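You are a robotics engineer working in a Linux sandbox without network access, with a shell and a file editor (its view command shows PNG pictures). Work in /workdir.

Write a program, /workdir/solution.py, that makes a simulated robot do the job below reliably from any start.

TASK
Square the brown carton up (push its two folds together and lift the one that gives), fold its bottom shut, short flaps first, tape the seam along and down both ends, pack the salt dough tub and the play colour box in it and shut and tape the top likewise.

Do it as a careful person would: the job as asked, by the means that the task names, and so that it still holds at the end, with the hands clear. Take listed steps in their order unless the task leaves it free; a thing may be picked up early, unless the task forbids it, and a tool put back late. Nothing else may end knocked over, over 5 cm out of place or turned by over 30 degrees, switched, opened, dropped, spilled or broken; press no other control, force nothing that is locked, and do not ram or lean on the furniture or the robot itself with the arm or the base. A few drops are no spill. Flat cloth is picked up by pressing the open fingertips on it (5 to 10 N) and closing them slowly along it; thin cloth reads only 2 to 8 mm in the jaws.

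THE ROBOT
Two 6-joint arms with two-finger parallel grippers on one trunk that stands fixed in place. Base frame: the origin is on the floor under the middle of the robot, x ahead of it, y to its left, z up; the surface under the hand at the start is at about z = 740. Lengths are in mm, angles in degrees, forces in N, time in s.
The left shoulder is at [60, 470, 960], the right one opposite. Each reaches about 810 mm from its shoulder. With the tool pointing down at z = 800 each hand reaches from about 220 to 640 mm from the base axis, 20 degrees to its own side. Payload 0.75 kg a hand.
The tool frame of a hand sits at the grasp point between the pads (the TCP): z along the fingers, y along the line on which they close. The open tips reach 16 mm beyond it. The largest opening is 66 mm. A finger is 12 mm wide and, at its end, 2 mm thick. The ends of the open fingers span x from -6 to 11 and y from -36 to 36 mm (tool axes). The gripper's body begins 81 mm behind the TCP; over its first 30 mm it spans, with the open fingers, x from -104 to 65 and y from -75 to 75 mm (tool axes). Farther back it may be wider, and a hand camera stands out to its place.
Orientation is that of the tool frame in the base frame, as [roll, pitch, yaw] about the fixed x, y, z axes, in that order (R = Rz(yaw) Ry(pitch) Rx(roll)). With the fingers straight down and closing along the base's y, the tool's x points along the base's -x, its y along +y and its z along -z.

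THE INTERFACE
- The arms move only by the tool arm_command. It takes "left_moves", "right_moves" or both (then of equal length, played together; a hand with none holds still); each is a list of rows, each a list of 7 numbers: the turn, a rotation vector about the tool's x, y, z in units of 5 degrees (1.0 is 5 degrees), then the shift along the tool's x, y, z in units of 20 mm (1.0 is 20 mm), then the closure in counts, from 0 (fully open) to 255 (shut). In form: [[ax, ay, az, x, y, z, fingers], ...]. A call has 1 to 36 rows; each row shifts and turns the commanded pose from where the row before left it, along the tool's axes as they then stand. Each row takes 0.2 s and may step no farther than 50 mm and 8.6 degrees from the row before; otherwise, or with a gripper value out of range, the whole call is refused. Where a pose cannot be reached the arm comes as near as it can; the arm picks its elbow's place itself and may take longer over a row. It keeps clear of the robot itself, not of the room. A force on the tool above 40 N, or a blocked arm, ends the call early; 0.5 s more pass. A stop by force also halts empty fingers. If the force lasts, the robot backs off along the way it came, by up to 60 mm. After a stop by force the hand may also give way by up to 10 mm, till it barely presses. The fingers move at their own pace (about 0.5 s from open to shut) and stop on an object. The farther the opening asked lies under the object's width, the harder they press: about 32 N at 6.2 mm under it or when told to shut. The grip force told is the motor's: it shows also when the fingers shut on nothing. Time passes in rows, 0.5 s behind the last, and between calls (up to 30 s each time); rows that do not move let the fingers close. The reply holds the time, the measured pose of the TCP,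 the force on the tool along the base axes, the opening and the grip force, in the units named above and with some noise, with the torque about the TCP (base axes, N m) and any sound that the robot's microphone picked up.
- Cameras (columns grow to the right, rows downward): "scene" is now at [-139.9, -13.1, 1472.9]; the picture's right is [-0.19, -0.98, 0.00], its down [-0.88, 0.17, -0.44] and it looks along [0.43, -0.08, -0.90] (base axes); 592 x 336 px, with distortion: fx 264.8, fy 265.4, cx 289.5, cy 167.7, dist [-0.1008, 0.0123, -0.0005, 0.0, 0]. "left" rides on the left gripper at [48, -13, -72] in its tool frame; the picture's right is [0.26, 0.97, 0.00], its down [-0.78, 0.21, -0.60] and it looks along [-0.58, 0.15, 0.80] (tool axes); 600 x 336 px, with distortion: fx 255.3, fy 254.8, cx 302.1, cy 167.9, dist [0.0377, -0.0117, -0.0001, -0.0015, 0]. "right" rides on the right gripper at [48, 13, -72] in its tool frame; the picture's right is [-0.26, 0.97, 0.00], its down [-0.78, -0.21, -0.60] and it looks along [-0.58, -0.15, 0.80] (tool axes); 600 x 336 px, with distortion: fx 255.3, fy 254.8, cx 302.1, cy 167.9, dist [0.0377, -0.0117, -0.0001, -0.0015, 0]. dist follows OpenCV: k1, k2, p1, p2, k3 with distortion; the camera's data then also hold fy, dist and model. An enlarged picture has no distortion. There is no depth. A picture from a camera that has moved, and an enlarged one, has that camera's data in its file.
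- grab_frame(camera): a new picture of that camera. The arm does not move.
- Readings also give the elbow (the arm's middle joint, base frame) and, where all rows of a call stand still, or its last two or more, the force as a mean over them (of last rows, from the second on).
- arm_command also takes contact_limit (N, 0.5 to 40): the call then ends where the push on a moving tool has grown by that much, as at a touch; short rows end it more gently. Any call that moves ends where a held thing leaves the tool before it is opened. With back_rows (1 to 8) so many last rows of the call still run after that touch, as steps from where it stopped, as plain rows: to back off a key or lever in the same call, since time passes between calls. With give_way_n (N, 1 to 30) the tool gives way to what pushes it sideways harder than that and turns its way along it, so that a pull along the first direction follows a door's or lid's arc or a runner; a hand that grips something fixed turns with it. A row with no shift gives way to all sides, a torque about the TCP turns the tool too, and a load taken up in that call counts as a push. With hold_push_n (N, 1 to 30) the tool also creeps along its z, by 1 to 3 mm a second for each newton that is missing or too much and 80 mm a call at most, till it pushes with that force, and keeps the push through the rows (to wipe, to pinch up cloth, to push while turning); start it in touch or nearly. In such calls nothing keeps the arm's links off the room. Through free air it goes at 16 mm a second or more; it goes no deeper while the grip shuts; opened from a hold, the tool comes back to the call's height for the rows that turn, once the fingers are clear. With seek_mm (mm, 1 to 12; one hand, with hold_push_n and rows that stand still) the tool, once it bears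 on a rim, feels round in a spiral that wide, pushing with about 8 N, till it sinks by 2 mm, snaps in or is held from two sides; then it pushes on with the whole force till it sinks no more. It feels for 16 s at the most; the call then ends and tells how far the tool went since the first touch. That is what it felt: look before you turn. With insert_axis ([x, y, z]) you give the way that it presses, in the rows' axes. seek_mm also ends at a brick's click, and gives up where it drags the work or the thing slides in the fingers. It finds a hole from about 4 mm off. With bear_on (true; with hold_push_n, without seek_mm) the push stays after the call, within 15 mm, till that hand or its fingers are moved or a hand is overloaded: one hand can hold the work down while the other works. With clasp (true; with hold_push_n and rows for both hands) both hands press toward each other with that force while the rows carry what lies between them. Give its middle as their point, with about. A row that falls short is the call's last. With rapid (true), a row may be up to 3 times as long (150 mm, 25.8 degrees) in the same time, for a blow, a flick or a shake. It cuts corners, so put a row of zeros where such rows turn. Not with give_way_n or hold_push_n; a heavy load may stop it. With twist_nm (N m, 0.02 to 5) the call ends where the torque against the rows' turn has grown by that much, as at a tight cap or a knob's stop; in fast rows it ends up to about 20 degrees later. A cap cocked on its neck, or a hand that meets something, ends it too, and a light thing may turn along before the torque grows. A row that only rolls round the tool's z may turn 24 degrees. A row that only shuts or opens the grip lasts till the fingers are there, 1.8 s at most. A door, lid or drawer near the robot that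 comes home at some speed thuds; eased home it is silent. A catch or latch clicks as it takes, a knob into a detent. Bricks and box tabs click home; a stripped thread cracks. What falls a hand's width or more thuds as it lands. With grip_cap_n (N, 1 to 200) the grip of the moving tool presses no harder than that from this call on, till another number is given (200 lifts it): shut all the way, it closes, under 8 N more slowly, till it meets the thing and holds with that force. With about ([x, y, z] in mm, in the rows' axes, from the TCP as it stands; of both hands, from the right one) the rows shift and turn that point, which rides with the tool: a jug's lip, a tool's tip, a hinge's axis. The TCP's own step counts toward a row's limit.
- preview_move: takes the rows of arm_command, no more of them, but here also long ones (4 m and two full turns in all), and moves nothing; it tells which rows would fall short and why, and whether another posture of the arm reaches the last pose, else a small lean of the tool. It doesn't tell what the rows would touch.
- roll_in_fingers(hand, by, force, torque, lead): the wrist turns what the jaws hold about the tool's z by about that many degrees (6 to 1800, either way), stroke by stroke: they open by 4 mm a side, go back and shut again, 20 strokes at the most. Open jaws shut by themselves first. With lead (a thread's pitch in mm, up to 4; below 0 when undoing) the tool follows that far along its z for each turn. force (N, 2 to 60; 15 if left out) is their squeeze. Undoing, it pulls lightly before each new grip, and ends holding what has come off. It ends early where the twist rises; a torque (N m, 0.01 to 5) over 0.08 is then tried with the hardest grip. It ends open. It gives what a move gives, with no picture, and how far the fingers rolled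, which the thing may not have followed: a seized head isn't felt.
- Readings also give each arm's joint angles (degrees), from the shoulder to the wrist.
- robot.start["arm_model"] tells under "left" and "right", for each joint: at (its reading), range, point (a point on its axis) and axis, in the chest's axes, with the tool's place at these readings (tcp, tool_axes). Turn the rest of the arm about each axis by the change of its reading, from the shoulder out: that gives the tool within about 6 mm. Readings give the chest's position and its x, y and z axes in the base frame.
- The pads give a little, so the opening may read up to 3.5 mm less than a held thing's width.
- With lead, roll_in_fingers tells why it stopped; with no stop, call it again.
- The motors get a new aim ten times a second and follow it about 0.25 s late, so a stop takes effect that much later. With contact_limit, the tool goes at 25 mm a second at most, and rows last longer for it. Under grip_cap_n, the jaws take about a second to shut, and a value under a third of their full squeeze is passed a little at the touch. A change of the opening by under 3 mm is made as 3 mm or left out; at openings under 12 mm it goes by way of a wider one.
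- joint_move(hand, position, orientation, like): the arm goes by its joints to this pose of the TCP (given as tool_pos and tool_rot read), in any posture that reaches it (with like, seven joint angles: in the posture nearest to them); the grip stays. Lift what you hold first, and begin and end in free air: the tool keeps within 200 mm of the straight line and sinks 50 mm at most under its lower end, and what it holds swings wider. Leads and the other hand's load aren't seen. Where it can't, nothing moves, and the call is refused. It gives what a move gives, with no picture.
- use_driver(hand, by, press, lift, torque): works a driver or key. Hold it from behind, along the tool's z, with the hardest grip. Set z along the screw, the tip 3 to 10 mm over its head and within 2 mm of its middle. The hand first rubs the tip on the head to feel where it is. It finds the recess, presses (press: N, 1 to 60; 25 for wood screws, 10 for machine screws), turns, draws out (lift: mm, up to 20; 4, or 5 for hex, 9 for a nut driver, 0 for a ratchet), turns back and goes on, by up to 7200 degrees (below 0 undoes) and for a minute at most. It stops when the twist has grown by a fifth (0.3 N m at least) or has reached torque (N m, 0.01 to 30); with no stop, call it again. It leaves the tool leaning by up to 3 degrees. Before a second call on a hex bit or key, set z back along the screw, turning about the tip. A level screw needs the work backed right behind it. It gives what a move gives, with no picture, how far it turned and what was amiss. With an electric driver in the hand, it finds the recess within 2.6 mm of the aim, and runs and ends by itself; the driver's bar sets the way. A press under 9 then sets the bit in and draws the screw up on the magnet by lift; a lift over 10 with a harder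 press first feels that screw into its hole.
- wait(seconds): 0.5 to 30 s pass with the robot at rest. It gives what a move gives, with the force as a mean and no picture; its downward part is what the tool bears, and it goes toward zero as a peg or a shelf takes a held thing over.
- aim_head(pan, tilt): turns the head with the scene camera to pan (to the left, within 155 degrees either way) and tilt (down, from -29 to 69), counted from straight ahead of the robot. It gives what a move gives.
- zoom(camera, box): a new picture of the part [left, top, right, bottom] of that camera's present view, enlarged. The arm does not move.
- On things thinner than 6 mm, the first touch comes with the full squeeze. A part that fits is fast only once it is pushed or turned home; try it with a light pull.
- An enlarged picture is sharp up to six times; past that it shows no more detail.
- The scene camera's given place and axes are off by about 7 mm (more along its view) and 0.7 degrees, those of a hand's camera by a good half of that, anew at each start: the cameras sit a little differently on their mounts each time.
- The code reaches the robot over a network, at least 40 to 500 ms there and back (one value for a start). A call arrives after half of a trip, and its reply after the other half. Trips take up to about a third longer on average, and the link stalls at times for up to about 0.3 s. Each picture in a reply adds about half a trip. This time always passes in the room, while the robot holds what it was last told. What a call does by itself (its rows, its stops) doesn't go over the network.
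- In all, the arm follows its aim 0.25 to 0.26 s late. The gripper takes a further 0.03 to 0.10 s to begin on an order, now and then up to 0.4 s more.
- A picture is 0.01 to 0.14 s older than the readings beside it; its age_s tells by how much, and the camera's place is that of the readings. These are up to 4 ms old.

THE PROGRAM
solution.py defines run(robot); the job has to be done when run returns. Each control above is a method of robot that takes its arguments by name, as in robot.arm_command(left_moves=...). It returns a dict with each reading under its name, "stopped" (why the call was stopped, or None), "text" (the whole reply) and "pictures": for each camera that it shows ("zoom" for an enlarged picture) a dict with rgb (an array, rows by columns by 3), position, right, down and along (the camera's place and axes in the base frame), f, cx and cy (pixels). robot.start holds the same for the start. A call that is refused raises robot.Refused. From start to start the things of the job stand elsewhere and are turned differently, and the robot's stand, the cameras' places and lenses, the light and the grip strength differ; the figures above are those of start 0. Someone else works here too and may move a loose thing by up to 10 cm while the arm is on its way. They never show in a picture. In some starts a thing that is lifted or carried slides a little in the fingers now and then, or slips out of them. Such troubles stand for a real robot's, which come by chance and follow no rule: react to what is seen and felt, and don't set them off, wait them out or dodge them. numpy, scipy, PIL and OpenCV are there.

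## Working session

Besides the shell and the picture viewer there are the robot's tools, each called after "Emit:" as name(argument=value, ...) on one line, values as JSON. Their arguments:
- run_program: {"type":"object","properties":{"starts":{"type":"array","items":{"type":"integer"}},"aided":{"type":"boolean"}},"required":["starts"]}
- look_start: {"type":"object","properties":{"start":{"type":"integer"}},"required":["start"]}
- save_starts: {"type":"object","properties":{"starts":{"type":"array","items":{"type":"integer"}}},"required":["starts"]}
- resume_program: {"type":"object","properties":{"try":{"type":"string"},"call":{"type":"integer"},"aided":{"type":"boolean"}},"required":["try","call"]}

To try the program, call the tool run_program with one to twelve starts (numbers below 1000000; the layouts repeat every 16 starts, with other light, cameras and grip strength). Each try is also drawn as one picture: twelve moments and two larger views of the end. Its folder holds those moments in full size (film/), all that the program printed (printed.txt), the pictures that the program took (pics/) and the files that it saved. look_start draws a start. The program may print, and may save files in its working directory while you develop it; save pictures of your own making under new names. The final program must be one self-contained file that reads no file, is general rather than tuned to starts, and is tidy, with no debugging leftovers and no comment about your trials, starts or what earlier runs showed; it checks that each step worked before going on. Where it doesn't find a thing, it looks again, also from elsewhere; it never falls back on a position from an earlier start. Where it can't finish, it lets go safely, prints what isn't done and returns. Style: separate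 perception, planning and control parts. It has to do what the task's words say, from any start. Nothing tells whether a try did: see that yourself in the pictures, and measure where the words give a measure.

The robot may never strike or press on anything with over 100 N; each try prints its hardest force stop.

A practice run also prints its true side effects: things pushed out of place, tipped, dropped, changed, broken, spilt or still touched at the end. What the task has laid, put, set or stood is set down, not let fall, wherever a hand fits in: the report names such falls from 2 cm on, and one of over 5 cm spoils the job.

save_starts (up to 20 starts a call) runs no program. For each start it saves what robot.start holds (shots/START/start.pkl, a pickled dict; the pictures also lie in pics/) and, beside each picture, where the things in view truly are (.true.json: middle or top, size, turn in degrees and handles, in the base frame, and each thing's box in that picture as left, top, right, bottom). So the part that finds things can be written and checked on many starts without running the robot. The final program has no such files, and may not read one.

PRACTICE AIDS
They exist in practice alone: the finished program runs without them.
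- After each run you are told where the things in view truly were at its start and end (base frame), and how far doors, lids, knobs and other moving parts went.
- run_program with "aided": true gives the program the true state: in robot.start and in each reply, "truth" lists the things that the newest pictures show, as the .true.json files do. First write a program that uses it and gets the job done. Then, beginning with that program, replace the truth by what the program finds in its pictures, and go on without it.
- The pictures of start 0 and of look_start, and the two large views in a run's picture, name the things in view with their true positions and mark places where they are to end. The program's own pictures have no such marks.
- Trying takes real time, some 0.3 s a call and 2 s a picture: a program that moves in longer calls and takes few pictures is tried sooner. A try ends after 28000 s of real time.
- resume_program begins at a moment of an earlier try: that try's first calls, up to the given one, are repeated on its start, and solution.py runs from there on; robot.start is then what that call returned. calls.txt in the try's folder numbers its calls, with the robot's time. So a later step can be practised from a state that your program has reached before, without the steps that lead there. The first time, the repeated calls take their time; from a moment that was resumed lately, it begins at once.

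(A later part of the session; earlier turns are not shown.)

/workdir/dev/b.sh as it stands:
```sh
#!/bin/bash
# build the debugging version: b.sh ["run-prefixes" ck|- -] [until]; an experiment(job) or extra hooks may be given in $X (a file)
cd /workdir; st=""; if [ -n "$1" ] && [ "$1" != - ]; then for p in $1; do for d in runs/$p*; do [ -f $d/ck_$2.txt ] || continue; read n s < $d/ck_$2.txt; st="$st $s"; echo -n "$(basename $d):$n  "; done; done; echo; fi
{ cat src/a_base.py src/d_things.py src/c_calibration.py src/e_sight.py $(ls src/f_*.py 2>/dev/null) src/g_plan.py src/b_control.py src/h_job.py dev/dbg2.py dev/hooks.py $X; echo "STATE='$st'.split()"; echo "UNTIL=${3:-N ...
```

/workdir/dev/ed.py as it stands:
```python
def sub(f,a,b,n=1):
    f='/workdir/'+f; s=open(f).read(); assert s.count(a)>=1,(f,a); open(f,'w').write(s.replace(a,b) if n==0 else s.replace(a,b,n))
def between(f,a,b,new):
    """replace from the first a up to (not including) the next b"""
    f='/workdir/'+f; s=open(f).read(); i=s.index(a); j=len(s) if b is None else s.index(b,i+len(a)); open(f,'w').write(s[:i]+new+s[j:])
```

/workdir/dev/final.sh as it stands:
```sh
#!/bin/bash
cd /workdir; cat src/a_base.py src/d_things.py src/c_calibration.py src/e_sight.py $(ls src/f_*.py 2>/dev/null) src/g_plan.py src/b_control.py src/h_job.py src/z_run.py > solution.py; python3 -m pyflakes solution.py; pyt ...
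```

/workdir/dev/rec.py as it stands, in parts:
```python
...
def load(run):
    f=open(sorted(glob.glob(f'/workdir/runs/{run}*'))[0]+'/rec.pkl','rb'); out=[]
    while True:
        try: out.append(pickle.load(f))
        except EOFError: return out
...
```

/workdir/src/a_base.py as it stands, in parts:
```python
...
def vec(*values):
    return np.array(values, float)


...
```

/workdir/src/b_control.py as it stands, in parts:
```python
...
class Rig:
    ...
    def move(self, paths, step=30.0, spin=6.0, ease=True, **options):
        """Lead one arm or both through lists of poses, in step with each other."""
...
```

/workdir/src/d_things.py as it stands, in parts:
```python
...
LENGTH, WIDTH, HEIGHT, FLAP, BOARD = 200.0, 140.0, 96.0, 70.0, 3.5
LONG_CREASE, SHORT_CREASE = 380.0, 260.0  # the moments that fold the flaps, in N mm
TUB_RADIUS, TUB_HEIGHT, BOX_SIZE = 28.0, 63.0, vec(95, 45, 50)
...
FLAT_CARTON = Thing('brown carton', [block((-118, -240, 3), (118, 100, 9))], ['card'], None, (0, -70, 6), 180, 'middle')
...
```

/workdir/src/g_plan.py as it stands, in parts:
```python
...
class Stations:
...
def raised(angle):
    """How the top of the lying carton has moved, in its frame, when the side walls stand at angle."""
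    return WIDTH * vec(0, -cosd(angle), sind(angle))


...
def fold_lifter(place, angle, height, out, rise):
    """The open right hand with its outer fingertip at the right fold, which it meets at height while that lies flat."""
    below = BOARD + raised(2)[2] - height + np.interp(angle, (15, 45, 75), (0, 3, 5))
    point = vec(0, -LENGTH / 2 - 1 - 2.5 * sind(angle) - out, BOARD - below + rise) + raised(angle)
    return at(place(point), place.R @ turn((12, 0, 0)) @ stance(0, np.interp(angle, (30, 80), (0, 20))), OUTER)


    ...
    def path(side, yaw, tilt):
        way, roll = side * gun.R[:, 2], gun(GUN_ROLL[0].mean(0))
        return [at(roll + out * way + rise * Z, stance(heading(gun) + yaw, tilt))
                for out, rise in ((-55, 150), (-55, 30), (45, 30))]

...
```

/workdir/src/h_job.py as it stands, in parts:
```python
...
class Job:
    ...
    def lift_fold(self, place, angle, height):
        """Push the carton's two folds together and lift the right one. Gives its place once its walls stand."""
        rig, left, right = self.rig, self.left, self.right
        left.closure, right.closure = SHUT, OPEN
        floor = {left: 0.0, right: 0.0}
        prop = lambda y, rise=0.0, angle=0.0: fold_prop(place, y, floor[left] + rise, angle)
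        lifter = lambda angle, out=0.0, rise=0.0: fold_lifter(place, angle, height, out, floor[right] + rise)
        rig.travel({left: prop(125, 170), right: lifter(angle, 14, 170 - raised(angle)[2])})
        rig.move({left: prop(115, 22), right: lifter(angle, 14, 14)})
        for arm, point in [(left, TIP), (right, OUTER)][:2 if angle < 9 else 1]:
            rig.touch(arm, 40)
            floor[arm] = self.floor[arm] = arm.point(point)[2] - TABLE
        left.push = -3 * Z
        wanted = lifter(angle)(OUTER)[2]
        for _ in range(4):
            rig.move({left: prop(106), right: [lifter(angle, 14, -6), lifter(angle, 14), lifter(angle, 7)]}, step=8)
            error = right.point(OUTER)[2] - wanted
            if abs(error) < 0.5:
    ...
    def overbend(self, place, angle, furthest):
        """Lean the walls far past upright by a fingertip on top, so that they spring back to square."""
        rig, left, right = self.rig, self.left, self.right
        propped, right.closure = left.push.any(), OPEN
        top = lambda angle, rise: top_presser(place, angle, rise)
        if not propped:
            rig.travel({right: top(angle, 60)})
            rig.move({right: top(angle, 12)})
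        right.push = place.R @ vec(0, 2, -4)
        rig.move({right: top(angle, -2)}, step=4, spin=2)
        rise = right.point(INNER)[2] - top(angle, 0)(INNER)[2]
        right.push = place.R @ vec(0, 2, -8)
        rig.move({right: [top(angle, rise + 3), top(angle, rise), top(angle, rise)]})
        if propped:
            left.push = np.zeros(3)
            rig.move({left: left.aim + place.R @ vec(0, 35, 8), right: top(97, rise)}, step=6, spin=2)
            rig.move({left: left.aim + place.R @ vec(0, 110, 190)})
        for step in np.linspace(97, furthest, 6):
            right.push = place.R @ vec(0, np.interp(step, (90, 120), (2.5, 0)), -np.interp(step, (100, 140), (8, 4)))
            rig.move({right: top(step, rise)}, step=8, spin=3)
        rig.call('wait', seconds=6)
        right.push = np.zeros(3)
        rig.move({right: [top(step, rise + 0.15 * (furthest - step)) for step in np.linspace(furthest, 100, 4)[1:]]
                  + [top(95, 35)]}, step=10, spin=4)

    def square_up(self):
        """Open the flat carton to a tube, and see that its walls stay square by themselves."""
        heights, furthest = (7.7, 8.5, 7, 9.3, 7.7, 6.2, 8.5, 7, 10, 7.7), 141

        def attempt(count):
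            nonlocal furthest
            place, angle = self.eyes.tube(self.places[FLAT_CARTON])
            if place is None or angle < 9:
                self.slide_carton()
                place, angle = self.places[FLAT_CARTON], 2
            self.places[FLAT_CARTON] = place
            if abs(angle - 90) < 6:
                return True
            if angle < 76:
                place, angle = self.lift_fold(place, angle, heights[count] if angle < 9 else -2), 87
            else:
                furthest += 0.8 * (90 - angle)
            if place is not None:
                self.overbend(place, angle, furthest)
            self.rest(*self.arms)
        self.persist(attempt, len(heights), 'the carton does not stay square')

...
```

```bash
cd /workdir && python3 dev/sq.py | awk '{split($0,a,"|"); n=split(a[2],b," "); print b[2],b[3],"hL",b[5],b[7],"FLz",b[9],"pop",b[11],"max",b[13],$1}' | sort -n | cut -c1-80
```

```text
3.4 3.4 hL -0.0 0.3 FLz 5 pop None max 2 138_start11
5.3 5.3 hL 0.1 0.2 FLz 6 pop None max 2 140_start21
5.9 5.8 hL -0.0 0.2 FLz 8 pop None max 2 140_start21
5.9 6.0 hL -0.0 0.1 FLz 6 pop None max 2 140_start21
6.2 6.5 hL -0.4 -0.4 FLz 6 pop 7 max 89 138_start15
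6.3 6.2 hL 0.4 0.3 FLz 5 pop None max 2 138_start11
6.7 6.9 hL -0.1 -0.1 FLz 4 pop 6 max 88 140_start19
6.8 6.6 hL -0.1 0.1 FLz 7 pop 6 max 88 129_start8
6.8 6.7 hL 0.0 -0.0 FLz 6 pop 6 max 89 140_start73
6.9 7.3 hL -0.3 -0.1 FLz 8 pop 6 max 90 140_start38
6.9 7.3 hL 0.1 -0.0 FLz 8 pop 6 max 87 133_start12
7.0 6.9 hL 0.1 -0.3 FLz 7 pop 6 max 87 138_start12
7.3 7.3 hL -0.2 -0.1 FLz 8 pop 5 max 89 138_start14
7.3 7.4 hL 0.0 -0.1 FLz 7 pop 6 max 89 133_start13
7.7 7.8 hL 0.1 -0.0 FLz 6 pop 6 max 88 129_start10
8.2 8.3 hL -0.1 -0.5 FLz 6 pop 6 max 90 142_start104
8.6 9.0 hL -0.0 0.1 FLz 7 pop 7 max 88 138_start11
9.0 9.4 hL -0.2 -0.0 FLz 7 pop 7 max 89 141_start16
9.1 9.2 hL -0.1 -0.2 FLz 8 pop 6 max 89 140_start21
9.1 9.4 hL -0.1 -0.1 FLz 8 pop 7 max 89 141_start18
9.2 9.0 hL -0.1 -0.5 FLz 6 pop 7 max 88 129_start7
9.3 9.4 hL 0.1 -0.1 FLz 6 pop 7 max 89 142_start107
9.3 9.4 hL 0.2 0.2 FLz 10 pop 7 max 89 141_start17
9.3 9.6 hL -0.3 0.1 FLz 8 pop 7 max 89 142_start110
9.3 9.8 hL -0.2 -0.4 FLz 5 pop 8 max 87 142_start108
9.4 9.4 hL -0.1 -0.2 FLz 8 pop 7 max 88 140_start26
9.7 10.1 hL 0.1 0.0 FLz 9 pop None max 2 142_start106
10.0 10.0 hL -0.1 -0.2 FLz 7 pop 7 max 89 142_start105
10.0 10.0 hL -0.5 -0.1 FLz 8 pop 7 max 30 141_start29
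10.0 10.0 hL 0.3 -0.0 FLz 3 pop 7 max 86 142_start106
10.1 10.0 hL -0.1 0.1 FLz 8 pop 7 max 89 141_start37
10.1 10.2 hL -0.0 0.2 FLz 6 pop 8 max 88 141_start20
10.1 9.7 hL 0.0 -0.3 FLz 7 pop 7 max 90 142_start109
10.3 10.2 hL 0.0 0.2 FLz 9 pop None max 2 140_start21
10.5 10.3 hL -0.1 -0.3 FLz 9 pop 7 max 89 142_start103
10.6 10.5 hL -0.2 -0.0 FLz 6 pop None max 2 141_start37
10.7 10.5 hL -0.0 -0.1 FLz 9 pop None max 2 142_start103
11.4 11.3 hL -0.4 -0.1 FLz 8 pop None max 2 142_start110
11.5 11.8 hL 0.0 0.1 FLz 7 pop None max 2 142_start110
11.9 12.0 hL -0.2 0.0 FLz 7 pop 0 max 91 141_start29
```

```bash
cd /workdir && grep -h -E "tube" runs/14[012]_*/log.txt | head -70 | cut -c1-120
```

```text
   125 fit tube [409.  -73.9   2.8  -8.5] ('true', array([411., -74.,   2.]))
   164 fit tube [413.  -71.3   4.9  93.5] ('true', array([416., -67.,   5.]))
   116 fit tube [407.4 -81.5  -3.   -4.6] ('true', array([406., -82.,  -4.]))
   145 fit tube [402.9 -74.   -2.2  -5.4] ('true', array([402., -75.,  -4.]))
   176 fit tube [399.4 -70.6  -1.9  -5.1] ('true', array([398., -71.,  -3.]))
   207 fit tube [395.4 -69.3  -0.7  -6. ] ('true', array([395., -70.,  -2.]))
   238 fit tube [391.3 -81.4  -0.1  -2.3] ('true', array([391., -81.,  -1.]))
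   279 fit tube [387.  -47.9  -0.3  39.5] ('true', array([388., -48.,   0.]))
   309 fit tube [394.7 -40.7   0.8  91.9] ('true', array([394., -43.,   1.]))
   110 fit tube [405.2 -12.9   0.3  -6.3] ('true', array([404.,  -8.,   0.]))
   151 fit tube [402.   -7.5   2.3  91.6] ('true', array([400.,  -1.,   2.]))
   80 fit tube [408.6 -79.9   1.9 -10.6] ('true', array([406., -81.,   1.]))
   121 fit tube [408.9 -80.6   2.7  93.2] ('true', array([406., -79.,   2.]))
   128 fit tube [398.7 -83.    0.5  -5.7] ('true', array([407., -83.,   0.]))
   168 fit tube [401.5 -80.    0.4  92.6] ('true', array([408., -77.,   1.]))
   111 fit tube [403.5 -56.9  -0.   -4.1] ('true', array([409., -55.,  -1.]))
   149 fit tube [400.3 -52.1   0.3  92.4] ('true', array([404., -50.,   1.]))
   107 fit tube [367.2 -80.    0.8  -7.4] ('true', array([373., -79.,   0.]))
   148 fit tube [363.7 -79.3   0.2  91.6] ('true', array([367., -77.,   1.]))
   111 fit tube [387.9  12.4  -1.5   9.7] ('true', array([403.,   6.,  -3.]))
   129 fit tube [387.1  -0.6  -0.6  10.2] ('true', array([399.,  -6.,   0.]))
   145 fit tube [388.1 -16.1  -0.3   8.8] ('true', array([397., -22.,   2.]))
   199 fit tube [411.1  15.7  -0.7  92.4] ('true', array([408.,  13.,  -1.]))
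   92 fit tube [399.3  12.    0.4  -9.7] ('true', array([406.,   5.,  -2.]))
   133 fit tube [399.5  14.1  -0.9  93.4] ('true', array([405.,  12.,  -1.]))
   125 fit tube [404.5 -79.    0.8  -4.9] ('true', array([407., -79.,   0.]))
   153 fit tube [401.9 -71.7   1.7   3.3] ('true', array([403., -70.,   0.]))
   193 fit tube [397.7 -58.2   3.   91.8] ('true', array([402., -59.,   2.]))
   113 fit tube [407.1 -82.8  -1.   -4.3] ('true', array([405., -85.,  -3.]))
   137 fit tube [403.1 -87.8   0.5  -4.8] ('true', array([402., -89.,  -1.]))
   178 fit tube [404.  -83.1   0.5  92.4] ('true', array([401., -84.,   1.]))
   140 fit tube [389.2  11.7  -2.2   9.7] ('true', array([400.,  16.,   0.]))
   158 fit tube [388.8   4.1  -1.7   8.5] ('true', array([397.,   8.,   2.]))
   183 fit tube [396.3  -5.    6.4  -1.7] ('true', array([394.,   2.,   5.]))
   234 fit tube [389.6  10.1  -0.8  91.9] ('true', array([401.,  18.,   0.]))
   95 fit tube [411.5 -59.8   0.5 -10. ] ('true', array([405., -61.,   0.]))
   133 fit tube [393.7 -60.1   0.8  94.2] ('true', array([403., -53.,   2.]))
   127 fit tube [397.9 -79.5  -1.3  -6. ] ('true', array([404., -82.,  -1.]))
   168 fit tube [394.7 -71.6  -0.6  90.1] ('true', array([401., -74.,  -1.]))
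   110 fit tube [402.6 -14.4   1.   -5.2] ('true', array([401.,  -9.,   0.]))
   140 fit tube [399.5 -11.3   1.2  -6.4] ('true', array([397.,  -6.,   1.]))
   181 fit tube [399.  -10.3   0.7  91.4] ('true', array([396.,  -6.,   1.]))
   128 fit tube [405.1 -84.9   0.5  -2.1] ('true', array([407., -87.,   0.]))
   169 fit tube [404.  -76.8   1.3  91.4] ('true', array([406., -80.,   1.]))
   80 fit tube [405.8   3.    0.9  -6.5] ('true', array([403.,   5.,   0.]))
   121 fit tube [402.5  -0.7   0.3  92.9] ('true', array([400.,   4.,   1.]))
   123 fit tube [407.5 -79.8  -0.8  -7.7] ('true', array([412., -79.,  -1.]))
   163 fit tube [405.1 -71.3  -1.3  92.8] ('true', array([411., -69.,  -1.]))
   131 fit tube [399.2 -56.2   0.4  -3.3] ('true', array([400., -58.,   0.]))
   156 fit tube [393.9 -64.5   4.2  -4.8] ('true', array([395., -66.,   3.]))
   181 fit tube [392.3 -75.6   6.7 -15.4] ('true', array([394., -78.,   6.]))
   235 fit tube [409.1 -59.   -1.9  93. ] ('true', array([411., -59.,  -2.]))
```

```bash
cd /workdir && python3 - <<'E'
import sys; sys.path.insert(0,'dev')
from ed import *
H='src/h_job.py'
sub(H,"(7.7, 8.5, 7, 9.3, 7.7, 6.2, 8.5, 7, 10, 7.7), 141","(6.1, 6.9, 5.3, 7.7, 6.1, 4.5, 6.9, 5.3, 8.5, 6.1), 141")
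sub(H,"if place is None or angle < 9:","if place is None or angle < 13:")
sub(H,"heights[count] if angle < 9 else -2","heights[count] if angle == FLAT else -2")
sub(H,"place, angle = self.places[FLAT_CARTON], 2\n","place, angle = self.places[FLAT_CARTON], FLAT\n")
sub(H,"[:2 if angle < 9 else 1]","[:2 if angle == FLAT else 1]")
sub('src/g_plan.py',"raised(2)[2]","raised(FLAT)[2]")
sub('src/d_things.py',"LONG_CREASE, SHORT_CREASE =","FLAT = 2.0  # the angle of the side walls when the carton lies flat\nLONG_CREASE, SHORT_CREASE =")
E
python3 - <<'E'
import sys; sys.path.insert(0,'/workdir/dev')
from rec import *
last={}
for r in load('142_start105'):
    for n in('play colour box','salt dough tub'):
        t=r['truth'].get(n)
        if t:
            k=np.r_[t['centre'],t['yaw']]
            if n not in last or abs(k-last[n]).max()>3: print(r['n'],r['stack'][:2],n,k); last[n]=k
E
ls runs/142_start105 | tr '\n' ' ' | cut -c1-900
```

```text
1 ['calibrate:1538'] play colour box [ 456.   36.  765. -143.]
1 ['calibrate:1538'] salt dough tub [347. 111. 771. 157.]
67 ['attempt:1653', 'persist:1497'] salt dough tub [346. 111. 789. 157.]
68 ['attempt:1654', 'persist:1497'] salt dough tub [ 335.  211.  788. -144.]
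69 ['set_down:1626', 'attempt:1655'] salt dough tub [ 334.  212.  782. -143.]
70 ['set_down:1627', 'attempt:1655'] salt dough tub [ 334.  212.  771. -143.]
85 ['attempt:1653', 'persist:1497'] play colour box [ 457.   35.  848. -142.]
86 ['attempt:1654', 'persist:1497'] play colour box [ 434.  202.  846. -179.]
87 ['set_down:1626', 'attempt:1655'] play colour box [ 434.  203.  771. -179.]
88 ['set_down:1627', 'attempt:1655'] play colour box [ 433.  203.  765. -180.]
98 ['pick:1608', 'attempt:1642'] play colour box [433. 204. 765. 180.]
99 ['attempt:1653', 'persist:1497'] play colour box [435. 205. 852. 180.]
100 ['attempt:1654', 'persist:1497'] play colour box [ 428.  200.  851. -180.]
101 ['set_down:1626', 'attempt:1655'] play colour box [ 429.  199.  777. -179.]
102 ['set_down:1627', 'attempt:1655'] play colour box [ 428.  200.  765. -180.]
154 ['overbend:1753', 'attempt:1781'] play colour box [429. 211. 765. 175.]
155 ['overbend:1754', 'attempt:1781'] play colour box [429. 219. 765. 170.]
421 ['stow:2305', 'attempt:2326'] salt dough tub [ 333.  210.  957. -142.]
423 ['stow:2308', 'attempt:2326'] salt dough tub [ 374.   58.  970. -107.]
424 ['stow:2309', 'attempt:2326'] salt dough tub [ 375.   54.  860. -107.]
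425 ['stow:2310', 'attempt:2326'] salt dough tub [ 376.   58.  856. -109.]
426 ['stow:2310', 'attempt:2326'] salt dough tub [ 375.   59.  862. -109.]
428 ['set_down:1626', 'stow:2311'] salt dough tub [ 375.   58.  802. -108.]
429 ['set_down:1627', 'stow:2311'] salt dough tub [ 374.   58.  784. -108.]
431 ['stow:2313', 'attempt:2326'] salt dough tub [ 371.   65.  779. -102.]
447 ['stow:2305', 'attempt:2326'] play colour box [429. 220. 949. 170.]
449 ['stow:2308', 'attempt:2326'] play colour box [362.  -1. 956. 176.]
450 ['stow:2309', 'attempt:2326'] play colour box [362.  -2. 846. 176.]
451 ['stow:2310', 'attempt:2326'] play colour box [364.   2. 845. 177.]
453 ['stow:2310', 'attempt:2326'] play colour box [362.  -3. 847. 177.]
454 ['set_down:1626', 'stow:2311'] play colour box [364.  -3. 790. 177.]
455 ['set_down:1627', 'stow:2311'] play colour box [364.  -3. 772. 177.]
456 ['let_go:1621', 'stow:2312'] salt dough tub [ 372.   70.  779. -105.]
470 ['drag:1833', 'attempt:2282'] play colour box [358.  -1. 770. 173.]
471 ['drag:1837', 'attempt:2282'] play colour box [ 364. -114.  771. -139.]
471 ['drag:1837', 'attempt:2282'] salt dough tub [319. -58. 779. -60.]
483 ['drag:1837', 'crease_short_flaps:1850'] play colour box [ 370. -111.  771. -138.]
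483 ['drag:1837', 'crease_short_flaps:1850'] salt dough tub [324. -56. 779. -59.]
495 ['drag:1837', 'crease_short_flaps:1850'] play colour box [ 370. -115.  771. -138.]
495 ['drag:1837', 'crease_short_flaps:1850'] salt dough tub [324. -60. 779. -59.]
531 ['fold_long_flaps:1911', 'attempt:1955'] play colour box [ 366. -117.  770. -138.]
534 ['fold_long_flaps:1911', 'attempt:1955'] salt dough tub [320. -62. 779. -59.]
0045_carton.png 0047_gun.png 0049_tub.png 0051_box.png 0059_tub.png 0061_tub.png 0075_tub.png 0076_box.png 0078_box.png 0093_box.png 0095_box.png 0107_box.png 0109_carton.png 0125_carton.png 0127_tube.pkl 0127_tube.png 0128_carton.png 0168_tube.pkl 0168_tube.png 0184_carton.pkl 0184_carton.png 0211_carton.pkl 0211_carton.png 0259_carton.pkl 0259_carton.png 0261_gun.png 0263_gun.png 0277_held.png 0323_held.png 0332_gun.png 0333_carton.pkl 0333_carton.png 0335_seam.pkl 0338_near.pkl 0339_far.pkl 0343_carton.pkl 0343_carton.png 0366_carton.pkl 0366_carton.png 0393_carton.pkl 0393_carton.png 0394_seam.pkl 0395_carton.pkl 0395_carton.png 0397_carton.pkl 0397_carton.png 0398_tub.png 0399_carton.pkl 0399_carton.png 0414_carton.pkl 0414_carton.png 0416_tub.png 0422_carton.pkl 0422_carton.png 0435_carton.pkl 0435_carton.png 0436_inside.pkl 0436_inside.png 0438_carton.pkl 0438_carton.png 0439_box.
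```

```bash
cd /workdir && python3 - <<'E'
import sys; sys.path.insert(0,'dev')
from ed import *
H='src/h_job.py'
sub(H,'''            rig.move({left: left.aim + place.R @ vec(0, 35, 8), right: top(97, rise)}, step=6, spin=2)
            rig.move({left: left.aim + place.R @ vec(0, 110, 190)})
''','''            rig.move({left: left.aim + place.R @ vec(0, 28, 30), right: top(97, rise)}, step=6, spin=2)
            rig.move({left: [left.aim + place.R @ shift for shift in (vec(0, 22, 60), vec(0, 115, 170))]})
''')
E
X="dev/x_full.py" dev/b.sh - -
```

```text
(no output)
```

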